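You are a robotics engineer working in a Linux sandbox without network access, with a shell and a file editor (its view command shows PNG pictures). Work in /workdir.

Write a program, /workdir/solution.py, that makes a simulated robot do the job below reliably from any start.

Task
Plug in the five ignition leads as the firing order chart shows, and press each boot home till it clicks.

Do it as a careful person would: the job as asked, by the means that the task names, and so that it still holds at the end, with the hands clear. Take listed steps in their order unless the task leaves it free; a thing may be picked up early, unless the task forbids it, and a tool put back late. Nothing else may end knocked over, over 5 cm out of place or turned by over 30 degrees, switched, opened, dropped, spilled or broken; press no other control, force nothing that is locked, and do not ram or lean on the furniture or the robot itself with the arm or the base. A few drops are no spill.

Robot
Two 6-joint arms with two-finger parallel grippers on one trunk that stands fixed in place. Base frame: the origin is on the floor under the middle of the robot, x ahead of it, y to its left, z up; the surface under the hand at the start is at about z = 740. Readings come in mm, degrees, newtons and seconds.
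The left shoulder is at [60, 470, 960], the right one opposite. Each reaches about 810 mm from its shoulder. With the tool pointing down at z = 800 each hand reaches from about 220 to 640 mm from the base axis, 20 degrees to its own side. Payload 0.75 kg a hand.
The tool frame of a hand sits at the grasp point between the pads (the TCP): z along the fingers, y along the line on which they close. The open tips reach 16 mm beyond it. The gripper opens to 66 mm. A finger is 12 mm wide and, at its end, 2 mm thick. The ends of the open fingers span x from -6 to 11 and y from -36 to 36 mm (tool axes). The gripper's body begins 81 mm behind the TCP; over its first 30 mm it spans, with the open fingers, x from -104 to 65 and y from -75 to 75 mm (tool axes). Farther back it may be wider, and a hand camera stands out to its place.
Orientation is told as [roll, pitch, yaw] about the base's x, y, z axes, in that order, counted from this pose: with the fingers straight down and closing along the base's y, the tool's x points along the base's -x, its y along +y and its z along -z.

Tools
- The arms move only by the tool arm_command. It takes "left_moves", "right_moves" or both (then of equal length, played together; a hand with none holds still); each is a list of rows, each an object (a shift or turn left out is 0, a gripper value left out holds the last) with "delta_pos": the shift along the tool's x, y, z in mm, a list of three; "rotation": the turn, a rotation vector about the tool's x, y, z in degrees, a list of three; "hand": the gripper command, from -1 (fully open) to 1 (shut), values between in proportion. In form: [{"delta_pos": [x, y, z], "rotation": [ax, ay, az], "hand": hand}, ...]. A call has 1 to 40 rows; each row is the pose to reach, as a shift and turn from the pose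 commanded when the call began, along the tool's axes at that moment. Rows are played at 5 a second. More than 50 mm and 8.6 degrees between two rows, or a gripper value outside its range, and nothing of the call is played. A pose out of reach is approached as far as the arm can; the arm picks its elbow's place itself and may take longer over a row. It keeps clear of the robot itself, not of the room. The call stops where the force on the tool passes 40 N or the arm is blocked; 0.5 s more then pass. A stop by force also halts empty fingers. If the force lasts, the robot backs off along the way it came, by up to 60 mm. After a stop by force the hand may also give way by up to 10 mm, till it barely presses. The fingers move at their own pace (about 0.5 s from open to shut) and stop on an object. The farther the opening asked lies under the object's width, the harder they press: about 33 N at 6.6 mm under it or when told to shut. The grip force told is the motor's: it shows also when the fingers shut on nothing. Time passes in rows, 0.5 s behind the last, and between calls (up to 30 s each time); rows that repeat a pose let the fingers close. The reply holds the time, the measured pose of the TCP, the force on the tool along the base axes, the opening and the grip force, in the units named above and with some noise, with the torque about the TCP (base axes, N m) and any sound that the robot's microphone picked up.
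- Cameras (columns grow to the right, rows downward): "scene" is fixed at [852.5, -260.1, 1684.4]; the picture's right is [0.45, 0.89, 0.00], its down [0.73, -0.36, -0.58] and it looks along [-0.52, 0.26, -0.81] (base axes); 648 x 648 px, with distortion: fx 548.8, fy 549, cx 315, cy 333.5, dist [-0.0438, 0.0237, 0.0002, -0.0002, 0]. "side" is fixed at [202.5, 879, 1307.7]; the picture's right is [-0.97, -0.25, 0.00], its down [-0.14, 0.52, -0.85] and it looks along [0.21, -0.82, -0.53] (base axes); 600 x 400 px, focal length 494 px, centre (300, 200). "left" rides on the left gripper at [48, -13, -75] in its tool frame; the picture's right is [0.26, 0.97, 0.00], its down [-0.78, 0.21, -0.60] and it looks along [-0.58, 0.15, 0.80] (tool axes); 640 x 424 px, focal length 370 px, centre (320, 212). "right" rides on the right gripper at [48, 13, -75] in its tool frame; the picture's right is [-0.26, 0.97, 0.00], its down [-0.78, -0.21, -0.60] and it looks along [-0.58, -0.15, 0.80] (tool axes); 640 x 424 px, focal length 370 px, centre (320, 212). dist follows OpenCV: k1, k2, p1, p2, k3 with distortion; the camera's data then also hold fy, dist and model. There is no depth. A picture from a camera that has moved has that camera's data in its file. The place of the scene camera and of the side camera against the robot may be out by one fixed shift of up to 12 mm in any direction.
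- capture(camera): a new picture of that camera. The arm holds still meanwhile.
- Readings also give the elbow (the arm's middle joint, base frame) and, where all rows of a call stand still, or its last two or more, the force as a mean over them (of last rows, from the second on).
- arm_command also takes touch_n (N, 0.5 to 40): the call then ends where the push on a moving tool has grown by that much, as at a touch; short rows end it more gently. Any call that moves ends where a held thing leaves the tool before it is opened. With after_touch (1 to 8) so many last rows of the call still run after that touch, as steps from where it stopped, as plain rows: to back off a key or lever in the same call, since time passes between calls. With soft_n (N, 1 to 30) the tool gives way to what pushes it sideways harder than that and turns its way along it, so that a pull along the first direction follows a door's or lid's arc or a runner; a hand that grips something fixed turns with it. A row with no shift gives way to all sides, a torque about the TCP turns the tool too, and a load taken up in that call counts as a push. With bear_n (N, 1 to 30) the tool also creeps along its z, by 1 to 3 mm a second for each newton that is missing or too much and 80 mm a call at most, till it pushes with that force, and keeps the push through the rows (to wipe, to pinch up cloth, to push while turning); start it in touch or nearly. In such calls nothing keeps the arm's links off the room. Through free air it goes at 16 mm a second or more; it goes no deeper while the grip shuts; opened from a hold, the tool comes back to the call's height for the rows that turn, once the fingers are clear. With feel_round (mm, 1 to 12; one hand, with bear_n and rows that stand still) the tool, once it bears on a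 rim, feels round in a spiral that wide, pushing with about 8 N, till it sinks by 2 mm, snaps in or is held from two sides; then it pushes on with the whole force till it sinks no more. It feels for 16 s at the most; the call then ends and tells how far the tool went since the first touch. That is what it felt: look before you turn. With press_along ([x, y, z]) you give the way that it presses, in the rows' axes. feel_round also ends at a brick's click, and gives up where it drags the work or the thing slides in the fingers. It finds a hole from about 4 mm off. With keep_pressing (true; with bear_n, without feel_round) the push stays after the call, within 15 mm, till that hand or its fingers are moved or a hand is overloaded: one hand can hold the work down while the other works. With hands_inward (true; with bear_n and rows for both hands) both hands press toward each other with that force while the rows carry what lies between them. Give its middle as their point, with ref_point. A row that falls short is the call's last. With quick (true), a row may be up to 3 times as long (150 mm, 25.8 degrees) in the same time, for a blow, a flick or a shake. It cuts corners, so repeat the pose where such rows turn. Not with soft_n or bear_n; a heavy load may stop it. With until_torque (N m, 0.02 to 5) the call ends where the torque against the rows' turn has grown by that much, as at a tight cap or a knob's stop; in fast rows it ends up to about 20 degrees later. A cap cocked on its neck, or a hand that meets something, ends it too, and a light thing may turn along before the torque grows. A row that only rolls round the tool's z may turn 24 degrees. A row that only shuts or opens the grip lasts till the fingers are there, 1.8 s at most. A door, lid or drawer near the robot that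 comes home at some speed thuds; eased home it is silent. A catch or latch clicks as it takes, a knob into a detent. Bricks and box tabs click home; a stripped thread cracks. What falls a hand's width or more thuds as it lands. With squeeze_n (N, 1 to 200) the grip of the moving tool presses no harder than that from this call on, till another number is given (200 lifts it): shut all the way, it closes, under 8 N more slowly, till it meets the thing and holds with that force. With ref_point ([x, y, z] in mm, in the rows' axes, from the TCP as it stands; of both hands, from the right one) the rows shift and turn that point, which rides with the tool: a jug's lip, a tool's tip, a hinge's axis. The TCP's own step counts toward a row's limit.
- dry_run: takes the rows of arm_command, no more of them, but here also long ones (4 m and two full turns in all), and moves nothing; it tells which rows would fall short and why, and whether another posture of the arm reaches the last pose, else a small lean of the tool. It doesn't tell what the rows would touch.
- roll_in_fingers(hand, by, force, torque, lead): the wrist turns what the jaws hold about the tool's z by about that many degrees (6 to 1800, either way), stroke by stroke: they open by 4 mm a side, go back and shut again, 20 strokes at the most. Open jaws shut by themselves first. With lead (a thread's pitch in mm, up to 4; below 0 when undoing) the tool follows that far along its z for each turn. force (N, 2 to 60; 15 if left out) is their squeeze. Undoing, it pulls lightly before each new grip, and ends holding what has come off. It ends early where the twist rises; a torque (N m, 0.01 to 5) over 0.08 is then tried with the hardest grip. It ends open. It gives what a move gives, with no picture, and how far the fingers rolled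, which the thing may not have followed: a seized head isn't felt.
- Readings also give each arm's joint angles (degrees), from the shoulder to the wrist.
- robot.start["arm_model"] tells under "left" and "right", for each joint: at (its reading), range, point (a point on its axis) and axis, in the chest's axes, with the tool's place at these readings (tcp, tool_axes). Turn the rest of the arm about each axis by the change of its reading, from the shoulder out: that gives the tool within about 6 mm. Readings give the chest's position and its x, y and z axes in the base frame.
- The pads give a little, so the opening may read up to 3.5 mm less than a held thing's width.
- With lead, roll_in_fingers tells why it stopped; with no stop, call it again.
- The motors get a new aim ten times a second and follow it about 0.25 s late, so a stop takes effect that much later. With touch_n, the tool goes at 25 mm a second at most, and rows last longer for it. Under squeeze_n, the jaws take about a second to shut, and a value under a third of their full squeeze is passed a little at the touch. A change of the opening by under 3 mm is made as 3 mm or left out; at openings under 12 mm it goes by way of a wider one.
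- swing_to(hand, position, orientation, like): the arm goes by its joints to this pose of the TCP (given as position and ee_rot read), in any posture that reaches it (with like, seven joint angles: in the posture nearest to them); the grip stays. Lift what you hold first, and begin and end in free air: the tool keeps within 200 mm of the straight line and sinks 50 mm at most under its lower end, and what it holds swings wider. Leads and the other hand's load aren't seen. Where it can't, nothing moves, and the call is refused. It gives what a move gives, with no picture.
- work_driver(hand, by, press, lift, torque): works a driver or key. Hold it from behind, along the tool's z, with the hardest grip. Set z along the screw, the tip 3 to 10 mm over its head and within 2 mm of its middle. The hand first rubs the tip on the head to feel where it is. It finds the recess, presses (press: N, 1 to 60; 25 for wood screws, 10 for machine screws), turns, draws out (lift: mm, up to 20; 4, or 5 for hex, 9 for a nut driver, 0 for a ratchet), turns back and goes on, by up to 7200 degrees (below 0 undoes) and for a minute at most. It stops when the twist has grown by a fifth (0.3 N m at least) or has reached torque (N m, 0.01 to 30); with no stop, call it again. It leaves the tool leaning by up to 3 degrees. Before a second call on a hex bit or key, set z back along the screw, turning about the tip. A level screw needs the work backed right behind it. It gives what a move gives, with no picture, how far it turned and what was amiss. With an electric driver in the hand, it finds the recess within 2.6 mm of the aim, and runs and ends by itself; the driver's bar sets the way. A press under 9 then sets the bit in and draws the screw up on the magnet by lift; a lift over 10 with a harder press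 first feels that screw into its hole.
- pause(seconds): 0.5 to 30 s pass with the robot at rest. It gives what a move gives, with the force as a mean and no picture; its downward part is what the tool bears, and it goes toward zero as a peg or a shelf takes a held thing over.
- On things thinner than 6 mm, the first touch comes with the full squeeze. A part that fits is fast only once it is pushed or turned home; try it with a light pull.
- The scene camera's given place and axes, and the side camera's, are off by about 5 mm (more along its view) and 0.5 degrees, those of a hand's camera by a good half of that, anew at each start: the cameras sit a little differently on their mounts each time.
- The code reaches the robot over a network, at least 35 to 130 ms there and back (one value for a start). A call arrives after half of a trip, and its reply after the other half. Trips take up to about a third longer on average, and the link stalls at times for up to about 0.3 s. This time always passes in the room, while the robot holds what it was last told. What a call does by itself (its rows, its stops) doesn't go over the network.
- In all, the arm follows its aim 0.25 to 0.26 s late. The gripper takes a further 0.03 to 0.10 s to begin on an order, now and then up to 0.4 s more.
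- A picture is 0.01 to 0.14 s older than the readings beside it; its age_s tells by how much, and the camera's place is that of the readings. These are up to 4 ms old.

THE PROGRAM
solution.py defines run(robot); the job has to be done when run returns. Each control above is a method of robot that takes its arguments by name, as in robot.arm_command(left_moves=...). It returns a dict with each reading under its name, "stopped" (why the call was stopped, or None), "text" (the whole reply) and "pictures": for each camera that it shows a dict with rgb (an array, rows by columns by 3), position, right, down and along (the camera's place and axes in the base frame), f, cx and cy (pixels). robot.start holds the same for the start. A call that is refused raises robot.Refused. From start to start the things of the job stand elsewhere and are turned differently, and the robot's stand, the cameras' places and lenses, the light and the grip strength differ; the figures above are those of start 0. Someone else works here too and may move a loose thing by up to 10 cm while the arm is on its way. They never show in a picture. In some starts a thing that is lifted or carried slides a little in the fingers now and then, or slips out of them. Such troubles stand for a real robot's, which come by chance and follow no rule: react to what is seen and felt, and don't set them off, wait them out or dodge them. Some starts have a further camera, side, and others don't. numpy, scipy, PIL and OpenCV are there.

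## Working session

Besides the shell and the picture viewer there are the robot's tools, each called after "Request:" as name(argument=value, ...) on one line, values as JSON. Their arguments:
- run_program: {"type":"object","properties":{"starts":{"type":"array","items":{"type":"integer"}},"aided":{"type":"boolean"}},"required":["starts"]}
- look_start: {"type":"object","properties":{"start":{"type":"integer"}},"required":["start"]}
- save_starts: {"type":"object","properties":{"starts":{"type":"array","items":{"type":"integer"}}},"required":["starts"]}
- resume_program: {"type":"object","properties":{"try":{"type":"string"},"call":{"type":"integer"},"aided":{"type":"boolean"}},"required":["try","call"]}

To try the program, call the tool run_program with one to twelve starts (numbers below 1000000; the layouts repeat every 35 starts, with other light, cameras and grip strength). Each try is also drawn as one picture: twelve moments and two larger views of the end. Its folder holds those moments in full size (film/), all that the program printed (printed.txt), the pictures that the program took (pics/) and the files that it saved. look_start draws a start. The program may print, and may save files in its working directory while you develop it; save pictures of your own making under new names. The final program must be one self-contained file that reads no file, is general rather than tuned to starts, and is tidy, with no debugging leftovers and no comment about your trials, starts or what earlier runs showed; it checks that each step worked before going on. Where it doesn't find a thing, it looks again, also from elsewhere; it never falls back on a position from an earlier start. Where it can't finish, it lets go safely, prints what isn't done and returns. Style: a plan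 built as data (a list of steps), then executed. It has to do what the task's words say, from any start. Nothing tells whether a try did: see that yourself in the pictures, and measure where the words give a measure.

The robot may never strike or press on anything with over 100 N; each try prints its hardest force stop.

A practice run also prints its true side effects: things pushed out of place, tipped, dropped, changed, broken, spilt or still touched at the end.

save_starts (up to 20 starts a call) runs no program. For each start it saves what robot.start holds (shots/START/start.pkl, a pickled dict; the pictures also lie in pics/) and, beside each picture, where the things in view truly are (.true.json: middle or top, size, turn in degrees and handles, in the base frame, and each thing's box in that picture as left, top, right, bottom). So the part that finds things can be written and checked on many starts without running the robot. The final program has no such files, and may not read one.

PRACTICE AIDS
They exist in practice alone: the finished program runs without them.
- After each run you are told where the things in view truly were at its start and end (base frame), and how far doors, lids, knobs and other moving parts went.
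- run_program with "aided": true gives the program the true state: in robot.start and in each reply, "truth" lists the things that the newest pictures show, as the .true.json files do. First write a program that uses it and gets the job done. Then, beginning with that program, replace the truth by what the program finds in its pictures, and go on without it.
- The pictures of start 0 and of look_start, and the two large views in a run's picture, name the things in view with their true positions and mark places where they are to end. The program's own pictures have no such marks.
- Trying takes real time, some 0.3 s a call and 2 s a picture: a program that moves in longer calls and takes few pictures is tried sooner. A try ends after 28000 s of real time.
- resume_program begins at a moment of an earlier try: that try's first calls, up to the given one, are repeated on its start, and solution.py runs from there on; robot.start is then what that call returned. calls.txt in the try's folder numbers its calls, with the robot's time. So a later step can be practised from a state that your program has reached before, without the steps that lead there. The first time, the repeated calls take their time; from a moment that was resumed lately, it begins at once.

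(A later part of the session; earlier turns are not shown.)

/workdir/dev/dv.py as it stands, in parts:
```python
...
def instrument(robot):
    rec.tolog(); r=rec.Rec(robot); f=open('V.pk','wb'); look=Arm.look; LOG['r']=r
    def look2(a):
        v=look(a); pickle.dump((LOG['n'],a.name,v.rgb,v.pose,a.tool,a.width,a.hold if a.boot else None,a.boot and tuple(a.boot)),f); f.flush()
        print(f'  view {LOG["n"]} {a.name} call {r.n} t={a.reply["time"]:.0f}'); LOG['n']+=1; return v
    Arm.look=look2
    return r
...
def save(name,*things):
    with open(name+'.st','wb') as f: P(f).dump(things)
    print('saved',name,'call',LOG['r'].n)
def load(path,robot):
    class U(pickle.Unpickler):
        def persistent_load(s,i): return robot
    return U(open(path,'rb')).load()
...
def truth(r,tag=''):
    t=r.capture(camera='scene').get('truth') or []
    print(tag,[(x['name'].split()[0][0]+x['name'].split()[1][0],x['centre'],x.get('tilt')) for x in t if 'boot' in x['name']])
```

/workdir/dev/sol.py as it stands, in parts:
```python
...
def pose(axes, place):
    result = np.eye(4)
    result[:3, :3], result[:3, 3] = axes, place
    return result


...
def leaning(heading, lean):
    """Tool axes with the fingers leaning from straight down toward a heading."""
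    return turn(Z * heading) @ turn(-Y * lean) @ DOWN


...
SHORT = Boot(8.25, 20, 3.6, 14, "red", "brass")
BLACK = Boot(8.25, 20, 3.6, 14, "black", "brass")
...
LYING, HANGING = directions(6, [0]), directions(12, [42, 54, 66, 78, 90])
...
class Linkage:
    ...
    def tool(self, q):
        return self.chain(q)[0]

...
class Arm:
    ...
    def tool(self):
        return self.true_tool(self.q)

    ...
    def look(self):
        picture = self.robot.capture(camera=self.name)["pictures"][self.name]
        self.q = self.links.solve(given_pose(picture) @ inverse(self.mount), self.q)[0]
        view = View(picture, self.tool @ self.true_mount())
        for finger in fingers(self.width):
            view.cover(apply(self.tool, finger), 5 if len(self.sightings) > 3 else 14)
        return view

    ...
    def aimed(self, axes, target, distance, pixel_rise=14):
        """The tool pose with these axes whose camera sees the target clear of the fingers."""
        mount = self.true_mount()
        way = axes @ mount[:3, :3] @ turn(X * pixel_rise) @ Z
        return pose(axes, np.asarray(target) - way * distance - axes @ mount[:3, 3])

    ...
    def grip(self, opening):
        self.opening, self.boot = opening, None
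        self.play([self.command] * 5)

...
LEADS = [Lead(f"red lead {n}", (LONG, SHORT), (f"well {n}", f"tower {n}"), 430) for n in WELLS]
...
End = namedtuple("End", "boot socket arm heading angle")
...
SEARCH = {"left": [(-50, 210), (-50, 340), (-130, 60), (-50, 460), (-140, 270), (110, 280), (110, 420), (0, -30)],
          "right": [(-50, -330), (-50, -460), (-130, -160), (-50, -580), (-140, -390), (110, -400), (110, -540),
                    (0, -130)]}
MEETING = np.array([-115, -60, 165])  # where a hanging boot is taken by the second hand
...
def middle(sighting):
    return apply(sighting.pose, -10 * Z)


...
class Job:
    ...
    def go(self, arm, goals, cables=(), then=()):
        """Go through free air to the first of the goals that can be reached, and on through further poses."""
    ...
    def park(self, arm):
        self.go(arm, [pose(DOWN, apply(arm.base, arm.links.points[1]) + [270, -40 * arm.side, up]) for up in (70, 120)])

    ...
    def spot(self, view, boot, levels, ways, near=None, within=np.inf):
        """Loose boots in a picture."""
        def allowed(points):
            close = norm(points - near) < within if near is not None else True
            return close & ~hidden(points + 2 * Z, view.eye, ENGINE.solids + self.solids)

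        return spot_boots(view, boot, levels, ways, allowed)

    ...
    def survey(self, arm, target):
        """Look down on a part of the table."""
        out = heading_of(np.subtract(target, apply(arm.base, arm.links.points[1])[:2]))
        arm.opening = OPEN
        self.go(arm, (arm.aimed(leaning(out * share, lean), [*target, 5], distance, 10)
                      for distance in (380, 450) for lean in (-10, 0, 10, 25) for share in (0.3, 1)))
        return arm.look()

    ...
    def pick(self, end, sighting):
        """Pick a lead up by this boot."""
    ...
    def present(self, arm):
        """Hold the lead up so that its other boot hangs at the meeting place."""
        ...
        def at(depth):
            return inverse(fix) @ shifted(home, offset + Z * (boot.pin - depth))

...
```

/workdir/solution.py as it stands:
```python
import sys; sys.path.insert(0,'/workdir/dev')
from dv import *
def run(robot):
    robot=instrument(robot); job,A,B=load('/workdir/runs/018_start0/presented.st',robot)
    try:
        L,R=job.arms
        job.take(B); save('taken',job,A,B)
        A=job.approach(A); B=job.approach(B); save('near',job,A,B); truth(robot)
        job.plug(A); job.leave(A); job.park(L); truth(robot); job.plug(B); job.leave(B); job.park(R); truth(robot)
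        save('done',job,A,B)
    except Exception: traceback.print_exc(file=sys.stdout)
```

```bash
cd /workdir; cat src/e_room.py
```

```text
# --------------------------------------------------------------- finding ways

Lead = namedtuple("Lead", "name boots sockets length")
LEADS = [Lead(f"red lead {n}", (LONG, SHORT), (f"well {n}", f"tower {n}"), 430) for n in WELLS]
LEADS.append(Lead("black lead", (BLACK, BLACK), ("centre tower", "coil"), 275))

# One end of a lead: the hand that plugs it in, with what heading and at what angle to the fingers.
End = namedtuple("End", "boot socket arm heading angle")
RELEASE = 28  # the opening with which a hand leaves a plugged boot
BITE = 7.5  # how far in from the fingers' corner a boot's axis lies
ANGLES = {LONG.pin: (49, 52), SHORT.pin: (55, 60)}  # between the fingers and a boot, by the length of its pin


def cable_of(lead):
    return arch(*(SOCKETS[socket] - boot.tail for boot, socket in zip(lead.boots, lead.sockets)), lead.length)


def least_distance(solids, points):
    return min((solid.distance(points).min() for solid in solids), default=np.inf)


def furniture_distance(points, floor=0.0):
    """How near the points come to the engine, the table and the chart that leans back behind the engine."""
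    behind = points[np.abs(points[:, 1] + 80) < 330]
    chart = 0.9 * (155 + 0.5 * behind[:, 2] - behind[:, 0]).min(initial=np.inf) if len(behind) else np.inf
    return min(ENGINE.distance(points).min(), points[:, 2].min() - floor, chart)


def socket_poses(end, hold):
    """The tool's poses short of the socket, over it and with the boot home."""
    home = standing(SOCKETS[end.socket], end.heading) @ inverse(hold)
    back = turn(Z * end.heading) @ -X
    return (shifted(home, Z * (end.boot.pin + 40) + 40 * back), shifted(home, Z * (end.boot.pin + 12)), home,
            shifted(home, Z * 25 + 45 * back))


class Way:
    """One way for a hand to plug in an end, rated by how much it has to spare (1 is plenty, 0 nothing)."""

    def __init__(self, end, hold):
        self.end, self.spare, self.rooms = end, -1, {}
        arm, poses = end.arm, socket_poses(end, hold)
        q = arm.posture(poses[0])
        path = [q] if q is None else [q, *arm.follow(poses[1:], poses[0], q)]
        if path[-1] is None:
            return
        hands = np.concatenate([arm.points(q, RELEASE) for q in path])
        pins = np.linspace(*(apply(T @ hold, end.boot.tip) for T in poses[:2]), 5)
        points, self.hands = np.r_[hands[norm(hands - SOCKETS[end.socket]) > 26], pins], hands[::7]
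        self.points = points[(norm(points[:, :2] - [50, -60]) < 240) & (points[:, 2] < 340)]
        self.parts = min(arm.links.ease(q) for q in path), furniture_distance(points)
        self.spare = min(min(arm.links.ease(q) for q in path) / 14, (furniture_distance(points) - 2) / 9, 1)

    def rating(self, leads):
        """The rating once these leads are in."""
        for lead in leads:
            if lead.name not in self.rooms and self.spare > 0:
                solids = [solid for end in zip(lead.boots, lead.sockets) for solid in seated_solids(*end)]
                self.rooms[lead.name] = ((least_distance(solids, self.points) - 2) / 10,
                                         cKDTree(cable_of(lead)).query(self.points)[0].min())
        rooms = [self.rooms[lead.name] for lead in leads if self.spare > 0]
        crowding = sum(0.1 * (1 - ramp(cable, 5, 40)) for _, cable in rooms)
        spare = min([self.spare] + [boots for boots, _ in rooms])
        return spare * (1 - crowding) if spare > 0 else spare


def headings_for(arm):
    return -arm.side * np.arange(-30, 121, 7.5)


def ranked(ways, leads):
    """The ways that work once these leads are in, best first."""
    return sorted((way for way in ways if way.rating(leads) > 0), key=lambda way: -way.rating(leads))


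def arrange(arms, leads, done):
    """The order of the leads and the ways of plugging them in that leave the most to spare."""
    ways = {}
    for lead, k, arm in product(leads, (0, 1), arms):
        boot, socket = lead.boots[k], lead.sockets[k]
        ways[socket, arm] = ranked((Way(End(boot, socket, arm, heading, angle), hold_for(angle, BITE))
                                    for heading in headings_for(arm) for angle in ANGLES[boot.pin]), [])

    @lru_cache(None)
    def apart(a, b):
        return ramp(cKDTree(a.hands).query(b.hands, distance_upper_bound=90)[0].min(), 40, 80)

    @lru_cache(None)
    def best_pair(lead, before):
        leads, best = done + list(before), (np.inf, None)
        for hands in (arms, arms[::-1]):
            for pair in product(*(ranked(ways[choice], leads)[:6] for choice in zip(lead.sockets, hands))):
                cost = sum(1 / way.rating(leads) + 0.002 * abs(way.end.heading + 55 * way.end.arm.side) for way in pair)
                if cost < best[0] and apart(*pair) > 0 and cost / apart(*pair) < best[0]:
                    best = cost / apart(*pair), [way.end for way in pair]
        return best

    def steps(order):
        return [best_pair(lead, frozenset(order[:k])) for k, lead in enumerate(order)]

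    order = min(permutations(leads), key=lambda order: sum(cost for cost, _ in steps(order)))
    return [(lead, ends) for lead, (_, ends) in zip(order, steps(order))]


class Room:
    """What stands in one arm's way just now."""

    def __init__(self, arm, solids, cables=(), tether=None):
        self.arm, self.solids, self.tether = arm, solids, tether
        self.other = cKDTree(arm.other.points(arm.other.q))
        self.cables = cKDTree(np.concatenate(cables)) if len(cables) else None

    def margins(self, q):
        """Millimetres to spare to fixed things, to the other arm and in a cable that both hands hold."""
        arm, points = self.arm, self.arm.points(q)
        slack = np.inf
        if arm.boot:
            boot = arm.true_tool(q) @ arm.hold
            points = np.r_[points, apply(boot, [arm.boot.tip, arm.boot.tip / 2])]
            if arm.other.boot:
                tails = [apply(T, b.tail - 30 * Z)
                         for T, b in ((boot, arm.boot), (arm.other.tool @ arm.other.hold, arm.other.boot))]
                slack = self.tether - 85 - norm(np.subtract(*tails))
        fixed = min(furniture_distance(points), least_distance(self.solids, points[points[:, 2] < 220]) if
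                    (points[:, 2] < 220).any() else np.inf)
        crowding = 0 if self.cables is None else 1 - ramp(self.cables.query(points, distance_upper_bound=40)[0].min(), 5, 35)
        return np.array([fixed - 20, self.other.query(points, distance_upper_bound=80)[0].min() - 45, slack]), crowding

    def cost(self, goals, least, limit=np.inf):
        """The cost of moving through the goals; infinite if a margin falls under the least allowed."""
        total, before = 0, self.arm.q
        for q in self.arm.follow(goals):
            if q is None:
                return np.inf
            margins, crowding = self.margins(q)
            total, before = total + 10 + 0.3 * np.abs(q - before).max() + 40 * crowding, q
            if (margins < least).any() or total > limit:
                return np.inf
        return total

    def route(self, goal, tries=120):
        """Poses that lead to the goal through free air, or None."""
        arm, start, q = self.arm, self.arm.tool, self.arm.posture(goal)
        if q is None:
            return None
        at_goal = self.margins(q)[0]
        if (at_goal < [-18, -20, -25]).any():
            return None
        least = np.minimum(np.minimum(self.margins(arm.q)[0], at_goal) - [3, 3, 10], 0)
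        random, best, lowest, found = np.random.default_rng(1), None, np.inf, 0
        headings = [heading_of(T[:3, 1] @ turn(Z * 90)) for T in (start, goal)]
        for k in range(tries):
            vias = []
            for t in ([], [0.1, 0.9], [0.5])[k and 1 + k % 2]:
                spread = min(k / 30, 1.5)
                place = start[:3, 3] * (1 - t) + goal[:3, 3] * t + random.normal(0, 50 * spread, 3)
                axes = start[:3, :3] @ turn(t * turn_of(start[:3, :3].T @ goal[:3, :3]))
                if k % 4 < 2:
                    axes = leaning(np.interp(t, (0, 1), headings) + random.normal(0, 15 * spread), random.uniform(0, 35))
                vias.append(pose(axes, place + Z * random.uniform(0, 160)))
            cost = self.cost(vias + [goal], least, lowest)
            if cost < lowest:
                best, lowest, found = vias + [goal], cost, found or k + 1
            if best and (k > found + 25 or lowest < 16 * len(between(start, goal, 40, 10))):
                break
        return best
```

```bash
cd /workdir; cat src/f_job.py; cat src/z_dev.py; cat dev/dv.py dev/sv.py dev/build.sh
```

```text
# -------------------------------------------------------------------- the job

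# heading (toward the arm's own side), lean, camera distance
BEARING_VIEWS = ((-45, 5, 290), (-100, 5, 250), (-90, 40, 260), (-45, 30, 215), (5, 45, 235), (25, 5, 230),
                 (-30, -25, 220))
# Where the cameras look for loose boots: beside the engine, in front of it, then farther out.
SEARCH = {"left": [(-50, 210), (-50, 340), (-130, 60), (-50, 460), (-140, 270), (110, 280), (110, 420), (0, -30)],
          "right": [(-50, -330), (-50, -460), (-130, -160), (-50, -580), (-140, -390), (110, -400), (110, -540),
                    (0, -130)]}
MEETING = np.array([-115, -60, 165])  # where a hanging boot is taken by the second hand
# About where the other boot hangs when this one is held: ahead of, left of and above the hand.
HANG = {LONG: (105, 55, -250), SHORT: (100, -50, -265), BLACK: (110, 0, -220)}


def find_engine(pictures):
    """The base frame's pose in the engine's frame, from the fixed cameras."""
    for name in ("scene", "side"):
        if name in pictures:
            place, fit = seek_engine_on_table(pictures[name])
            if fit.share > 0.3 and fit.count > 150:
                return inverse(pose(turn(Z * heading_of(place[:3, 0])), [*place[:2, 3], TABLE_Z]))
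    return None


def middle(sighting):
    return apply(sighting.pose, -10 * Z)


def free_flanks(view, boot, frame):
    """How far from a lying boot's axis there is nothing but table, on its narrower side."""
    offsets = np.arange(boot.radius + 2, 25)
    points = np.array([[[side * u, 0, h] for side in (1, -1) for h in range(-22, 0, 3)] for u in offsets])
    pixels = view.project(apply(frame, points))
    taken = (view.sample(pixels, view.colours["red"]) > 0.5) & view.shows(pixels)
    return offsets[np.argmax(np.r_[taken.sum(1)[:-1] > 1, True])]


class Job:
    def __init__(self, robot):
        self.robot, self.arms, self.done, self.seated, self.lead = robot, [], [], {}, None

    # Getting about

    @property
    def solids(self):
        return [solid for socket, end in self.seated.items() for solid in seated_solids(end.boot, socket)]

    def room(self, arm, cables=()):
        return Room(arm, self.solids, [cable_of(lead) for lead in self.done] + list(cables),
                    self.lead and self.lead.length)

    def go(self, arm, goals, cables=(), then=()):
        """Go through free air to the first of the goals that can be reached, and on through further poses."""
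        room = self.room(arm, cables)
        for goal in goals:
            route = room.route(goal)
            if route:
                arm.move(*route, *then)
                if not arm.in_step and not then:
                    arm.swing(arm.aim)
                return goal
        raise Trouble(f"the {arm.name} arm finds no free way")

    def park(self, arm):
        self.go(arm, [pose(DOWN, apply(arm.base, arm.links.points[1]) + [270, -40 * arm.side, up]) for up in (70, 120)])

    def find_bearings(self):
        base = find_engine(self.robot.start["pictures"])
        if base is None:
            raise Trouble("the engine is not to be seen")
        self.arms = [Arm(self.robot, name, base) for name in ("left", "right")]
        self.arms[0].other, self.arms[1].other = self.arms[::-1]
        for arm in self.arms:
            arm.swing(arm.posture(pose(DOWN, apply(base, arm.links.points[1]) + [270, -40 * arm.side, 70])))

    def calibrate(self, arm):
        """Look at the engine from several sides to learn the arm's errors."""
        target = np.array([30, 10 if arm.side > 0 else -95, 65])
        for heading, lean, distance in BEARING_VIEWS:
            goals = (arm.aimed(leaning(arm.side * heading, lean + more), target, distance) for more in range(0, 45, 5))
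            route = next(filter(None, (self.room(arm).route(goal, 12) for goal in goals if goal[2, 3] > 150)), None)
            if route:
                arm.move(*route)
                arm.rest()
                if not arm.sightings:
                    arm.measure_mount()
                view = arm.look()
                fit = fit_engine(view, view.pose, (6, 4, 3, 2)) if len(arm.sightings) > 3 else seek_engine_from_hand(view)
                note(arm.name, heading, lean, gap(view.pose, fit.pose), round(fit.count), round(fit.share, 2))
                if fit.share > 0.33 and fit.count > 70:
                    arm.learn(fit)
        self.park(arm)
        if len(arm.sightings) < 4:
            raise Trouble(f"the {arm.name} hand's camera does not find the engine")

    # Picking a lead up

    def spot(self, view, boot, levels, ways, near=None, within=np.inf):
        """Loose boots in a picture."""
        def allowed(points):
            close = norm(points - near) < within if near is not None else True
            return close & ~hidden(points + 2 * Z, view.eye, ENGINE.solids + self.solids)

        return spot_boots(view, boot, levels, ways, allowed)

    def refind(self, view, boot, frame, ways):
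        """The frame of a boot that was seen about here before."""
        place, found = apply(frame, -10 * Z), [sight_boot(view, boot, frame, [6, 10, 1, 8, 8, 8], 5)]
        if found[0].score < 0.7:
            found += self.spot(view, boot, place[2] + np.arange(-24, 25, 6), ways, place, 35)
        best = max(found, key=lambda s: s.score - norm(middle(s) - place) / 100)
        note("refind", gap(frame, best.pose), [round(float(s.score), 2) for s in found])
        if best.score < 0.3:
            raise Trouble("the boot is no longer where it was")
        return best.pose

    def survey(self, arm, target):
        """Look down on a part of the table."""
        out = heading_of(np.subtract(target, apply(arm.base, arm.links.points[1])[:2]))
        arm.opening = OPEN
        self.go(arm, (arm.aimed(leaning(out * share, lean), [*target, 5], distance, 10)
                      for distance in (380, 450) for lean in (-10, 0, 10, 25) for share in (0.3, 1)))
        return arm.look()

    def grasps(self, end, frame, opening):
        """The hold and tool pose of each way to take a boot that lies on something, likeliest first."""
        arm, floor = end.arm, min(0, apply(frame, -10 * Z)[2] - end.boot.radius)
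        room = self.room(arm)
        choices = product((0, 3, 7, 12, 20, 30, 40), (0, 8, -8, 16, -16, 30, -30, 50, -50, 75, -75))
        for more, roll in sorted(choices, key=lambda c: c[0] + 0.5 * abs(c[1])):
            for bite in (BITE, 6.5, 5, 3.5):
                hold = hold_for(end.angle + more, bite)
                tool = frame @ nudge([0, 0, roll, 0, 0, 0]) @ inverse(hold)
                hand = apply(tool, hand_points(2 * round(opening / 2), arm.side))
                far = hand[norm(hand - tool[:3, 3]) > 45]
                if furniture_distance(hand, floor) > 0.8 and min(furniture_distance(far, floor),
                                                                 least_distance(self.solids, hand)) > 6:
                    away = tool[:3, :3] @ hold[:3, 1]
                    above = shifted(tool, 75 * away)
                    q = arm.posture(above)
                    if q is not None and [*arm.follow([tool], above, q)][-1] is not None \
                            and room.margins(q)[0].min() > -15 and arm.may_reach(above, tool):
                        yield hold, tool, away
                    break

    def pick(self, end, sighting):
        """Pick a lead up by this boot."""
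        arm, boot, frame, opening = end.arm, end.boot, sighting.pose, 34
        arm.opening, views = opening, []
        for height in (75, 28):
            hold, tool, away = next(self.grasps(end, frame, opening), (None,) * 3)
            if hold is None:
                raise Trouble("there is no room to take the boot")
            if views:
                arm.opening = opening
                arm.settle(shifted(tool, height * away), 1.5)
            else:
                self.go(arm, [shifted(tool, height * away)])
            view = arm.look()
            views.append(view)
            frame = self.refind(view, boot, frame, ANY_WAY)
            frame = boot_pose(frame[:3, 3], frame[:3, 2])
            if len(views) == 1:
                opening = np.clip(2 * free_flanks(view, boot, frame) - 7, 2 * boot.radius + 6, 34)
        hold, tool, away = next(self.grasps(end, frame, opening), (hold, frame @ inverse(hold), away))
        note("grasp", hold, opening)
        arm.settle(tool, 1.2)
        self.close(end, hold)
        arm.move(shifted(arm.tool, 60 * away))
        self.measure_hold(arm)

    def close(self, end, hold):
        arm = end.arm
        arm.grip(0)
        note("width", arm.width)
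        if not 2 * end.boot.radius - 4.5 < arm.width < 2 * end.boot.radius + 1.5:
            raise Trouble(f"the {arm.name} hand did not close on the boot alone")
        arm.boot, arm.hold = end.boot, hold

    def measure_hold(self, arm):
        """See how the boot sits in the fingers; gives the picture."""
        view = arm.look()
        fit = fit_boot(view, arm.boot, arm.tool @ arm.hold, [5, 2, 1, 1, 2.5, 4])
        note("hold", gap(arm.tool @ arm.hold, fit.pose), fit.share, fit.count)
        arm.hold = squared_hold(inverse(arm.tool) @ fit.pose)
        return view

    # Taking the other end

    def present(self, arm):
        """Hold the lead up so that its other boot hangs at the meeting place."""
        lifted = (pose(leaning(heading_of(arm.tool[:3, 1]) - 90, lean), [*arm.tool[:2, 3], 400]) for lean in (0, 15, 30))
        if arm.tool[2, 3] < 300:
            self.go(arm, lifted)
        self.go(arm, (pose(leaning(heading, lean), MEETING - turn(Z * heading) @ HANG[arm.boot])
                      for lean in (0, 10) for heading in (-90 * arm.side, -65 * arm.side)))
        arm.rest(1)

    def find_hanging(self, arm, boot):
        """Find the boot that hangs from the other hand, and have that hand bring it to the meeting place."""
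        holder = arm.other
        ahead = np.cross(holder.tool[:3, 1], Z)
        cable = np.linspace(MEETING, MEETING + 100 * ahead + 200 * Z, 8)
        for heading, distance in ((80, 300), (100, 300), (55, 300), (90, 400)):
            self.go(arm, (arm.aimed(leaning(-arm.side * heading, lean), MEETING, distance) for lean in (45, 35, 25)),
                    [cable])
            for within in (150, 45):
                found = self.spot(arm.look(), boot, MEETING[2] + np.linspace(-within, within, 31), HANGING, MEETING, within)
                note("hang", [(round(f.score, 2), middle(f), f.pose[:3, 2]) for f in found])
                if not found:
                    break
                off = MEETING - middle(found[0])
                if norm(off) < 35 and found[0].score > 0.4 or within < 50:
                    return found[0].pose
                self.go(holder, [shifted(holder.tool, off)])
                holder.rest(1)
        raise Trouble("the hanging boot is not to be seen")

    def take(self, end):
        """Take the boot that hangs from the other hand."""
        arm, boot = end.arm, end.boot
        arm.opening = 50
        frame = self.find_hanging(arm, boot)
        hold = hold_for(end.angle, BITE + 1.5)
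        cable = apply(frame, np.linspace(boot.tip, -190 * Z, 14))
        room, options = self.room(arm), []
        for roll in range(0, 360, 10):
            rolled = frame @ nudge([0, 0, roll, 0, 0, 0])
            tool = rolled @ inverse(hold)
            before = shifted(tool, 80 * rolled[:3, 1])
            q = arm.posture(before)
            path = [q] if q is None else [q, *arm.follow([tool], before, q)]
            if path[-1] is not None:
                margins, crowding = room.margins(path[-1])
                spare = min(min(arm.links.ease(q) for q in path) / 25, margins[:2].min() / 30 + 0.5, 1)
                turning = np.abs(path[-1] - arm.q).max()
                options.append((spare - 0.3 * crowding - turning / 400, rolled, before))
        options.sort(key=lambda option: -option[0])
        note("options", [(round(o[0], 2), round(heading_of(-o[1][:3, 1]))) for o in options[:5]])
        before = self.go(arm, [option[2] for option in options[:6]], [cable])
        frame = next(option[1] for option in options if option[2] is before)
        for back in (35, 0):
            seen = self.refind(arm.look(), boot, frame, HANGING)
            across = unit(np.cross(frame[:3, 1], seen[:3, 2]))
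            frame = pose(np.c_[across, np.cross(seen[:3, 2], across), seen[:3, 2]], seen[:3, 3])
            arm.settle(shifted(frame @ inverse(hold), back * frame[:3, 1]), 1.5)
        note("last", gap(frame, self.refind(arm.look(), boot, frame, HANGING)))
        self.close(end, hold)
        self.measure_hold(arm)

    # Plugging in

    def approach(self, end):
        """Bring a held boot near its socket; gives the end with the heading that suits the hold."""
        arm = end.arm
        ways = [Way(end._replace(heading=end.heading + more), arm.hold) for more in (0, 4, -4, 8, -8, 16, -16, 30, -30)]
        ways = sorted(ranked(ways, self.done), key=lambda way: abs(way.end.heading - end.heading) / 60 - way.rating(self.done))[:3]
        note("ways", end.socket, [(w.end.heading, round(w.rating(self.done), 2)) for w in ways])
        goals = [socket_poses(way.end, arm.hold)[0] for way in ways]
        goal = self.go(arm, goals)
        return next(way.end for way, T in zip(ways, goals) if T is goal)

    def plug(self, end, offset=np.zeros(3)):
        arm, boot, socket = end.arm, end.boot, SOCKETS[end.socket]
        arm.settle(socket_poses(end, arm.hold)[1], 1.5)
        view = self.measure_hold(arm)
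        frame = arm.tool @ arm.hold
        view.cover(apply(frame, boot.outline(apply(inverse(frame), view.eye))[0]), 3)
        fit = fit_engine(view, view.pose, (8, 5, 3, 2, 2))
        fix, tip = fit.pose @ inverse(view.pose), apply(arm.hold, boot.tip)
        note("engine", gap(view.pose, fit.pose), fit.count, fit.share, apply(fix @ arm.tool, tip) - apply(arm.tool, tip))
        home = socket_poses(end, arm.hold)[2]

        def at(depth):
            return inverse(fix) @ shifted(home, offset + Z * (boot.pin - depth))

        arm.settle(at(-4), 0.5, tip)
        way = np.sign(arm.joints_for(at(boot.pin))[0] - arm.q) * [0, 1, 1, 1, 1, 1]
        push, depth = 0, -4
        for _ in range(40):
            q = arm.joints_for(at(min(depth + 3, boot.pin + 1)))[0]
            arm.play([arm.command_for(q, way, (tip, home[:3, :3].T @ (-push * Z)))] * 3)
            before, depth = depth, socket[2] - apply(fix @ arm.tool, tip)[2]
            note(f"push {push}", apply(fix @ arm.tool, tip) - socket, turn_of(arm.tool[:3, :3] @ at(0)[:3, :3].T), arm.force,
                 arm.reply.get("heard"))
            if arm.reply.get("heard") or push >= 36:
                break
            push += 4 * (depth < before + 1)
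        self.measure_hold(arm)
        arm.play([arm.command_for(arm.q)] * 3)
        self.seated[end.socket] = end

    def leave(self, end):
        arm = end.arm
        arm.grip(RELEASE)
        arm.move(shifted(arm.tool, 45 * turn(Z * end.heading) @ -X + 25 * Z))


def note(*words):
    print(*words)
"""Development helpers: logs, saved views and saved states."""
import sol, rec, pickle, copy, time, traceback, io
from sol import *
LOG={'n':0}
def instrument(robot):
    rec.tolog(); r=rec.Rec(robot); f=open('V.pk','wb'); look=Arm.look; LOG['r']=r
    def look2(a):
        v=look(a); pickle.dump((LOG['n'],a.name,v.rgb,v.pose,a.tool,a.width,a.hold if a.boot else None,a.boot and tuple(a.boot)),f); f.flush()
        print(f'  view {LOG["n"]} {a.name} call {r.n} t={a.reply["time"]:.0f}'); LOG['n']+=1; return v
    Arm.look=look2
    return r
class P(pickle.Pickler):
    def persistent_id(s,o): return 'robot' if isinstance(o,rec.Rec) else None
def save(name,*things):
    with open(name+'.st','wb') as f: P(f).dump(things)
    print('saved',name,'call',LOG['r'].n)
def load(path,robot):
    class U(pickle.Unpickler):
        def persistent_load(s,i): return robot
    return U(open(path,'rb')).load()
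def views(d):
    out=[]
    with open(d+'/V.pk','rb') as f:
        while True:
            try: out.append(pickle.load(f))
            except Exception: return out
def truth(r,tag=''):
    t=r.capture(camera='scene').get('truth') or []
    print(tag,[(x['name'].split()[0][0]+x['name'].split()[1][0],x['centre'],x.get('tilt')) for x in t if 'boot' in x['name']])
import sys; from dv import *; from util import sheet
d='/workdir/runs/'+sys.argv[1]; V=views(d); k=float(sys.argv[3]) if len(sys.argv)>3 else .7
idx=eval('np.r_['+sys.argv[2]+']')
ims=[]
for i in idx:
    im=cv2.resize(V[i][2],None,fx=k,fy=k,interpolation=cv2.INTER_AREA); cv2.putText(im,str(V[i][0]),(4,18),0,.6,(255,255,0),2); ims.append(im)
sheet(ims,min(len(ims),max(2,int(2.3/k))),'a')
cd /workdir; cat src/*.py > dev/sol.py
```

```bash
cd /workdir; cat dev/rec.py dev/util.py; cat runs/020_start0/log.txt; cd dev; python3 sv.py 020_start0 0:2 1
```

```text
"""Development wrapper: records replies, logs to a file, saves and restores state for resumed tries."""
import pickle, os, sys, time, numpy as np
np.set_printoptions(suppress=True,linewidth=220,precision=2)
class Rec:
    def __init__(s,robot):
        s._r=robot; s.start=robot.start; s.Refused=robot.Refused; s.n=0; s.f=open('rec.pk','wb'); s.last=robot.start; s.truth=robot.start.get('truth')
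        pickle.dump(('start',{},robot.start),s.f)
    def __getattr__(s,name):
        def call(**kw):
            s.n+=1
            r=getattr(s._r,name)(**kw); pickle.dump((name,kw,r),s.f); s.f.flush(); s.last=r
            if r.get('truth') is not None: s.truth=r['truth']
            ex={k:v for k,v in r.items() if not k.startswith(('left_','right_','left joints','right joints','chest','text','pictures','time','truth','taken')) and v}
            if ex: print(f'  [{s.n} {name}]',ex)
            return r
        return call
def tolog(): sys.stdout=open('log.txt','w',buffering=1)
def load(d):
    out=[]
    with open(d+'/rec.pk','rb') as f:
        while True:
            try: out.append(pickle.load(f))
            except Exception: return out
def save_state(arms,extra=None,name='state.pk'):
    pickle.dump(([dict(a.__dict__,robot=None) for a in arms],extra),open(name,'wb'))
def load_state(path,robot,cls):
    S=pickle.load(open(path,'rb'))
    D,extra=S if isinstance(S,tuple) else (S,None)
    arms=[]
    for d in D:
        a=cls.__new__(cls); a.trim=np.zeros((2,6)); a.__dict__.update(d); a.robot=robot; arms.append(a)
    return arms,extra
import pickle, json, glob, numpy as np, cv2
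def start(i): return pickle.load(open(f'/workdir/shots/{i}/start.pkl','rb'))
def truth(i):
    T={}
    for f in glob.glob(f'/workdir/shots/{i}/pics/*.true.json'):
        for t in json.load(open(f))['things']: T[(t['name'],tuple(t['centre']))]=t
    return list(T.values())
def proj(p,P):
    P=np.atleast_2d(P)-np.array(p['position'])
    z=P@np.array(p['along']); x=P@np.array(p['right'])/z; y=P@np.array(p['down'])/z
    if 'dist' in p:
        k1,k2,p1,p2,k3=p['dist']; r=x*x+y*y; g=1+k1*r+k2*r*r+k3*r**3
        x,y=x*g+2*p1*x*y+p2*(r+2*x*x), y*g+p1*(r+2*y*y)+2*p2*x*y
    return np.c_[p['f']*x+p['cx'],p.get('fy',p['f'])*y+p['cy']]
def ortho(p,z,x0=150,x1=700,y0=-300,y1=300,s=1.0):
    xs=np.arange(x1,x0,-s); ys=np.arange(y1,y0,-s)
    X,Y=np.meshgrid(xs,ys,indexing='ij')
    uv=proj(p,np.c_[X.ravel(),Y.ravel(),np.full(X.size,z)]).astype(np.float32).reshape(*X.shape,2)
    return cv2.remap(p['rgb'],uv[...,0],uv[...,1],cv2.INTER_CUBIC)
def sheet(ims,n,name):
    h=max(i.shape[0] for i in ims); w=max(i.shape[1] for i in ims)
    ims=[cv2.copyMakeBorder(i,0,h-i.shape[0],0,w-i.shape[1],cv2.BORDER_CONSTANT) for i in ims]
    while len(ims)%n: ims.append(np.zeros_like(ims[0]))
    cv2.imwrite('/workdir/v/'+name+'.png',np.vstack([np.hstack(ims[k:k+n]) for k in range(0,len(ims),n)])[...,::-1])
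def crop_fit(v,shape,T,k=3,w=140,h=330):
    import sol
    P,_=shape.outline(sol.apply(sol.inverse(T),v.eye)); px=v.project(sol.apply(T,P)); px0=px; px=px[v.shows(px)]
    im=cv2.resize(v.rgb,None,fx=k,fy=k,interpolation=cv2.INTER_CUBIC)
    for u in px: cv2.circle(im,tuple(np.round(u*k+(k-1)/2).astype(int)),1,(0,255,255),-1)
    m=np.clip(((px0.max(0)+px0.min(0))/2*k).astype(int),0,[im.shape[1],im.shape[0]]); im=np.pad(im,((400,400),(400,400),(0,0)))
    return im[m[1]+400-h:m[1]+400+h,m[0]+400-w:m[0]+400+w]
def mkview(v,margin=1,dz=0):
    import sol
    w=sol.View(dict(rgb=v[2],f=370.1,cx=320,cy=212),sol.shifted(v[3],[0,0,dz]))
    for f in sol.fingers(v[5]): w.cover(sol.apply(v[4],f)+[0,0,dz],margin)
    return w
  view 0 right call 2 t=106
hang [(np.float64(0.58), array([-94.58, -33.98, 166.19]), array([ 0.05,  0.27, -0.96]))]
options [(np.float64(0.83), 131), (np.float64(0.82), 121), (np.float64(0.82), 111), (np.float64(0.81), 101), (np.float64(0.7), 90)]
  view 1 right call 4 t=110
refind [ 0.8   5.13  0.   -0.12  2.18 -0.83] [0.0]
Traceback (most recent call last):
  File "solution.py", line 7, in run
    job.take(B); save('taken',job,A,B)
    ~~~~~~~~^^^
  File "/workdir/dev/sol.py", line 1288, in take
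    seen = self.refind(arm.look(), boot, frame, HANGING)
  File "/workdir/dev/sol.py", line 1159, in refind
    raise Trouble("the boot is no longer where it was")
sol.Trouble: the boot is no longer where it was
```

View /workdir/start0/pics/000_scene.png

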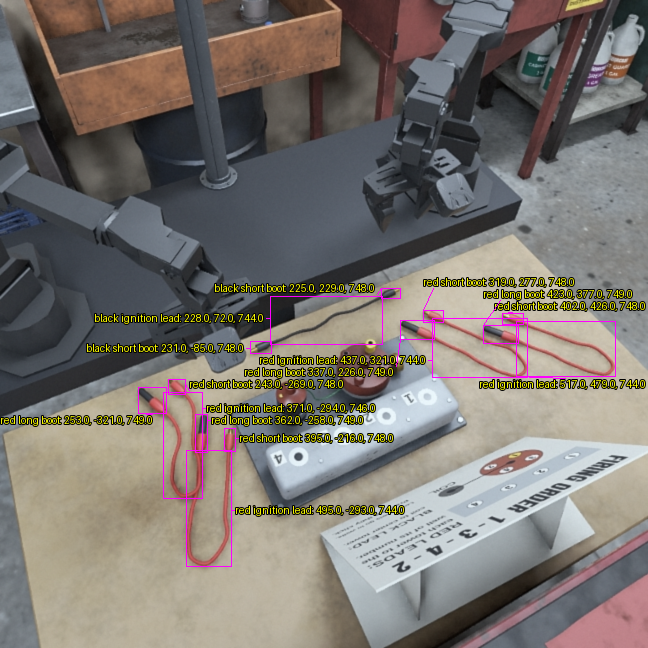

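View /workdir/v/a.png

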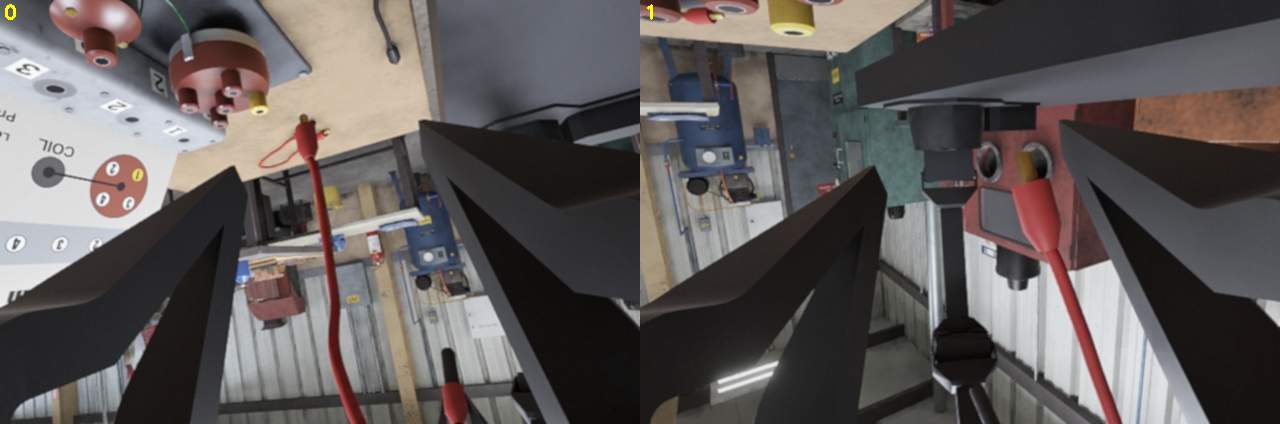

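```bash
cd /workdir; ls runs/018_start0 runs/020_start0; cat runs/018_start0/solution.py 2>/dev/null; cat runs/018_start0/log.txt | head -60; cat dev/t7.py; cat dev/t6.py
```

```text
runs/018_start0:
V.pk
calls.txt
film
film.png
log.txt
pics
presented.st
printed.txt
rec.pk
solution.py

runs/020_start0:
V.pk
calls.txt
film
film.png
log.txt
pics
printed.txt
rec.pk
solution.py
import sys; sys.path.insert(0,'/workdir/dev')
from dv import *
def run(robot):
    robot=instrument(robot); job,=load('/workdir/runs/017_start0/cal.st',robot)
    try:
        L,R=job.arms
        job.lead=LEADS[1]; A=End(LONG,'well 2',L,-98,49); B=End(SHORT,'tower 2',R,15,55)
        v=job.survey(L,SEARCH['left'][0]); f=job.spot(v,LONG,[9.25],LYING); print([(s.score,middle(s)) for s in f])
        job.pick(A,f[0]); job.present(L); save('presented',job,A,B)
        job.take(B); save('taken',job,A,B)
        A=job.approach(A); B=job.approach(B); save('near',job,A,B); truth(robot)
        job.plug(A); job.leave(A); job.park(L); truth(robot); job.plug(B); job.leave(B); job.park(R); truth(robot)
        save('done',job,A,B)
    except Exception: traceback.print_exc(file=sys.stdout)
  view 0 left call 2 t=78
[(np.float64(0.5744593782454651), array([-45.52, 176.26,   8.92]))]
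  view 1 left call 5 t=82
refind [ 1.62 -0.06  0.   -0.12  0.77  4.15] [0.96]
  view 2 left call 8 t=84
refind [-0.57  0.   -0.   -0.   -0.12  0.19] [1.0]
grasp [[-0.    0.66  0.75  9.56]
 [-1.   -0.    0.    0.  ]
 [-0.   -0.75  0.66 18.72]
 [ 0.    0.    0.    1.  ]] 34.0
width 16.4
  view 3 left call 13 t=89
hold [-0.61  0.47 -0.    0.08 -0.81  0.  ] 0.796099410454267 112.25001687405165
saved presented call 16
  view 4 right call 18 t=105
hang []
  view 5 right call 20 t=108
hang []
  view 6 right call 22 t=112
hang []
  view 7 right call 24 t=116
hang []
  view 8 right call 26 t=119
hang []
Traceback (most recent call last):
  File "solution.py", line 10, in run
    job.take(B); save('taken',job,A,B)
    ~~~~~~~~^^^
  File "/workdir/dev/sol.py", line 1261, in take
    raise Trouble("the hanging boot is not to be seen")
sol.Trouble: the hanging boot is not to be seen
from util import *
from sol import *
import time,sys
np.set_printoptions(suppress=True,precision=1,linewidth=220)
bases=pickle.load(open('bases.pk','rb'))
for i in map(int,sys.argv[1:]):
    st=start(i)
    class Rb: start=st
    arms=[Arm(Rb,h,bases[i]) for h in('left','right')]; t0=time.time(); done=[]; out=[]
    for lead,ends in arrange(arms,LEADS,[]):
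        out.append(' '.join(f"{e.arm.name[0].upper()}:{e.socket[0]+e.socket[-1]}/{e.heading:.0f}/{e.angle}={Way(e,hold_for(e.angle,BITE)).rating(done):.2f}"+(str(np.round(Way(e,hold_for(e.angle,BITE)).parts)) if Way(e,hold_for(e.angle,BITE)).rating(done)<.6 else '') for e in ends)); done.append(lead)
    print(i,round(time.time()-t0),' | '.join(out),flush=True)
from util import *
from sol import *
import time
np.set_printoptions(suppress=True,precision=1,linewidth=220)
ims=[]
for s in (3,10,12,16,19,15):
    V=pickle.load(open(f'/workdir/runs/015_start{s}/V.pk','rb')); TR,B=pickle.load(open(f'/workdir/runs/015_start{s}/TR.pk','rb'))
    TR={(t['name'],tuple(t['centre'])) for t in TR if 'boot' in t['name']}; got=set(); out=[]; t0=time.time()
    for v in V:
        w=mkview(v,5); im=w.rgb.copy()
        for boot,nm in((LONG,'red long boot'),(SHORT,'red short boot'),(BLACK,'black short boot')):
            for f in spot_boots(w,boot,[boot.radius],LYING,lambda p:~hidden(p+Z*2,w.eye,ENGINE.solids)):
                c=apply(f.pose,(boot.tip+boot.tail)/2); b=B[v[1]=='right']
                d,t=min((norm((apply(b,t[1])-c)[:2]),t) for t in TR if t[0]==nm)
                if d<15: got.add(t)
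                out.append(f"{'' if d<15 else 'FALSE '+nm}{f.score:.2f}/{d:.0f}")
                cv2.line(im,*[tuple(p) for p in w.project(apply(f.pose,[boot.tip,boot.tail])).astype(int).tolist()],(0,255,0),2)
        if s in(12,15): ims.append(cv2.resize(np.hstack([im,(np.dstack([w.colours[k] for k in('red','brass','black')])*255).astype(np.uint8)]),None,fx=.5,fy=.5,interpolation=cv2.INTER_AREA))
    print(s,round(time.time()-t0,1),' '.join(out),'missed',TR-got)
sheet(ims,2,'a')
V=pickle.load(open(f'/workdir/runs/013_start0/V.pk','rb'))
for v in V[4:6]:
    w=mkview(v,5); t0=time.time()
    print([(f.score,apply(f.pose,-Z*8),f.pose[:3,2]) for f in spot_boots(w,SHORT,range(150,330,12),HANGING,lambda p:norm(p-[-100,-20,230])<130)],time.time()-t0)
```

```bash
cd /workdir; cat > solution.py <<'EOF'
import sys; sys.path.insert(0,'/workdir/dev')
from dv import *
def run(robot):
    robot=instrument(robot); job,=load('/workdir/runs/017_start0/cal.st',robot)
    try:
        L,R=job.arms
        def collect(tag,H,T):
            print('COLLECT',tag); truth(robot); H.look()
            ahead = np.cross(H.tool[:3, 1], Z)
            cable = np.linspace(MEETING, MEETING + 100 * ahead + 200 * Z, 8)
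            T.opening=50
            for heading,lean,d in ((90,35,300),(90,10,230),(90,35,210),(115,20,210),(65,20,210),(100,60,170)):
                try:
                    job.go(T,[T.aimed(leaning(-T.side*heading,lean),MEETING,d)],[cable]); T.look()
                except Trouble as e: print(heading,lean,e)
            job.park(T)
        def putback(arm,at):
            job.go(arm,[pose(leaning(0,0),[*at,400])]); job.go(arm,[pose(leaning(0,0),[at[0]-120,at[1],60])]); arm.grip(50); job.park(arm)
        job.lead=LEADS[1]; A=End(SHORT,'tower 2',L,-98,55)
        v=job.survey(L,SEARCH['left'][0]); f=job.spot(v,SHORT,[8.25],LYING); print([(s.score,middle(s)) for s in f])
        job.pick(A,f[0]); job.present(L); save('short',job); collect('short',L,R); putback(L,(50,300))
        job.lead=LEADS[4]; A=End(BLACK,'coil',R,45,55)
        v=job.survey(R,SEARCH['right'][2]); f=job.spot(v,BLACK,[8.25],LYING); print([(s.score,middle(s)) for s in f])
        job.pick(A,f[0]); job.present(R); save('black',job); collect('black',R,L)
    except Exception: traceback.print_exc(file=sys.stdout)
EOF
sh dev/build.sh
```

```text
(no output)
```

Request:
resume_program(try="017_start0", call=42, aided=true)

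```text
start 0: the program ran to its end; ended at 145 s after 37 calls; force stops 0; side effects: none; picture: runs/021_start0/film.png
truly, at the start (base frame, mm): red ignition lead middle [517.0, 479.0, 744.0]; red short boot middle [402.0, 426.0, 748.0], turned 126.0 degrees; red long boot middle [423.0, 377.0, 749.0], turned 126.0 degrees; red ignition lead middle [437.0, 321.0, 744.0]; red short boot middle [319.0, 277.0, 748.0], turned 122.0 degrees; red long boot middle [337.0, 226.0, 749.0], turned 122.0 degrees; red ignition lead middle [495.0, -293.0, 744.0]; red short boot middle [395.0, -216.0, 748.0], turned 65.0 degrees; red long boot middle [362.0, -258.0, 749.0], turned 65.0 degrees; red ignition lead middle [371.0, -294.0, 746.0]; red short boot middle [243.0, -269.0, 748.0], turned 113.0 degrees; red long boot middle [253.0, -321.0, 749.0], turned 113.0 degrees; black ignition lead middle [228.0, 72.0, 744.0]; black short boot middle [225.0, 229.0, 748.0], turned 1.0 degrees; black short boot middle [231.0, -85.0, 748.0], turned -179.0 degrees
truly, at the end (base frame, mm): red ignition lead middle [517.0, 480.0, 744.0]; red short boot middle [402.0, 426.0, 748.0], turned 127.0 degrees; red long boot middle [423.0, 378.0, 749.0], turned 127.0 degrees; red ignition lead middle [419.0, 502.0, 746.0]; red short boot middle [356.0, 380.0, 748.0], turned 160.0 degrees; red long boot middle [497.0, 372.0, 750.0], turned -169.0 degrees; red ignition lead middle [495.0, -293.0, 744.0]; red short boot middle [395.0, -216.0, 748.0], turned 65.0 degrees; red long boot middle [362.0, -258.0, 749.0], turned 65.0 degrees; red ignition lead middle [371.0, -294.0, 746.0]; red short boot middle [243.0, -269.0, 748.0], turned 113.0 degrees; red long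 boot middle [253.0, -321.0, 749.0], turned 113.0 degrees; black ignition lead middle [228.0, 72.0, 744.0]; black short boot middle [225.0, 229.0, 748.0], turned 1.0 degrees; black short boot middle [231.0, -85.0, 748.0], turned -179.0 degrees
```

```bash
cd /workdir; cat runs/021_start0/log.txt; cd dev; python3 sv.py 021_start0 0:12 .6
```

```text
  view 0 left call 2 t=78
[(np.float64(0.6393297668850393), array([-76.78, 217.97,   6.  ]))]
  view 1 left call 5 t=82
refind [ 0.71  0.36  0.   -0.12  1.72  0.2 ] [0.95]
  view 2 left call 8 t=84
refind [-0.01 -0.1  -0.    0.05  0.27  0.04] [0.99]
grasp [[-0.    0.57  0.82 10.54]
 [-1.   -0.    0.    0.  ]
 [-0.   -0.82  0.57 18.95]
 [ 0.    0.    0.    1.  ]] 34.0
width 14.5
  view 3 left call 13 t=89
hold [-1.15 -0.22  0.   -0.11 -0.43  0.28] 0.7854842978661389 72.26455540368478
saved short call 16
COLLECT short
 [('rs', [402.0, 426.0, 748.0], 90), ('rl', [423.0, 377.0, 749.0], 90), ('rs', [284.0, 114.0, 1154.0], 56), ('rl', [291.0, -63.0, 837.0], 13), ('rs', [395.0, -216.0, 748.0], 90), ('rl', [362.0, -258.0, 749.0], 90), ('rs', [243.0, -269.0, 748.0], 90), ('rl', [253.0, -321.0, 749.0], 90), ('bs', [225.0, 229.0, 748.0], 90), ('bs', [231.0, -85.0, 748.0], 90)]
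  view 4 left call 18 t=100
  view 5 right call 20 t=105
  view 6 right call 22 t=108
  view 7 right call 24 t=110
  view 8 right call 26 t=113
  view 9 right call 28 t=117
  view 10 right call 30 t=123
  view 11 right call 37 t=145
[]
Traceback (most recent call last):
  File "solution.py", line 24, in run
    job.pick(A,f[0]); job.present(R); save('black',job); collect('black',R,L)
               ~^^^
IndexError: list index out of range
```

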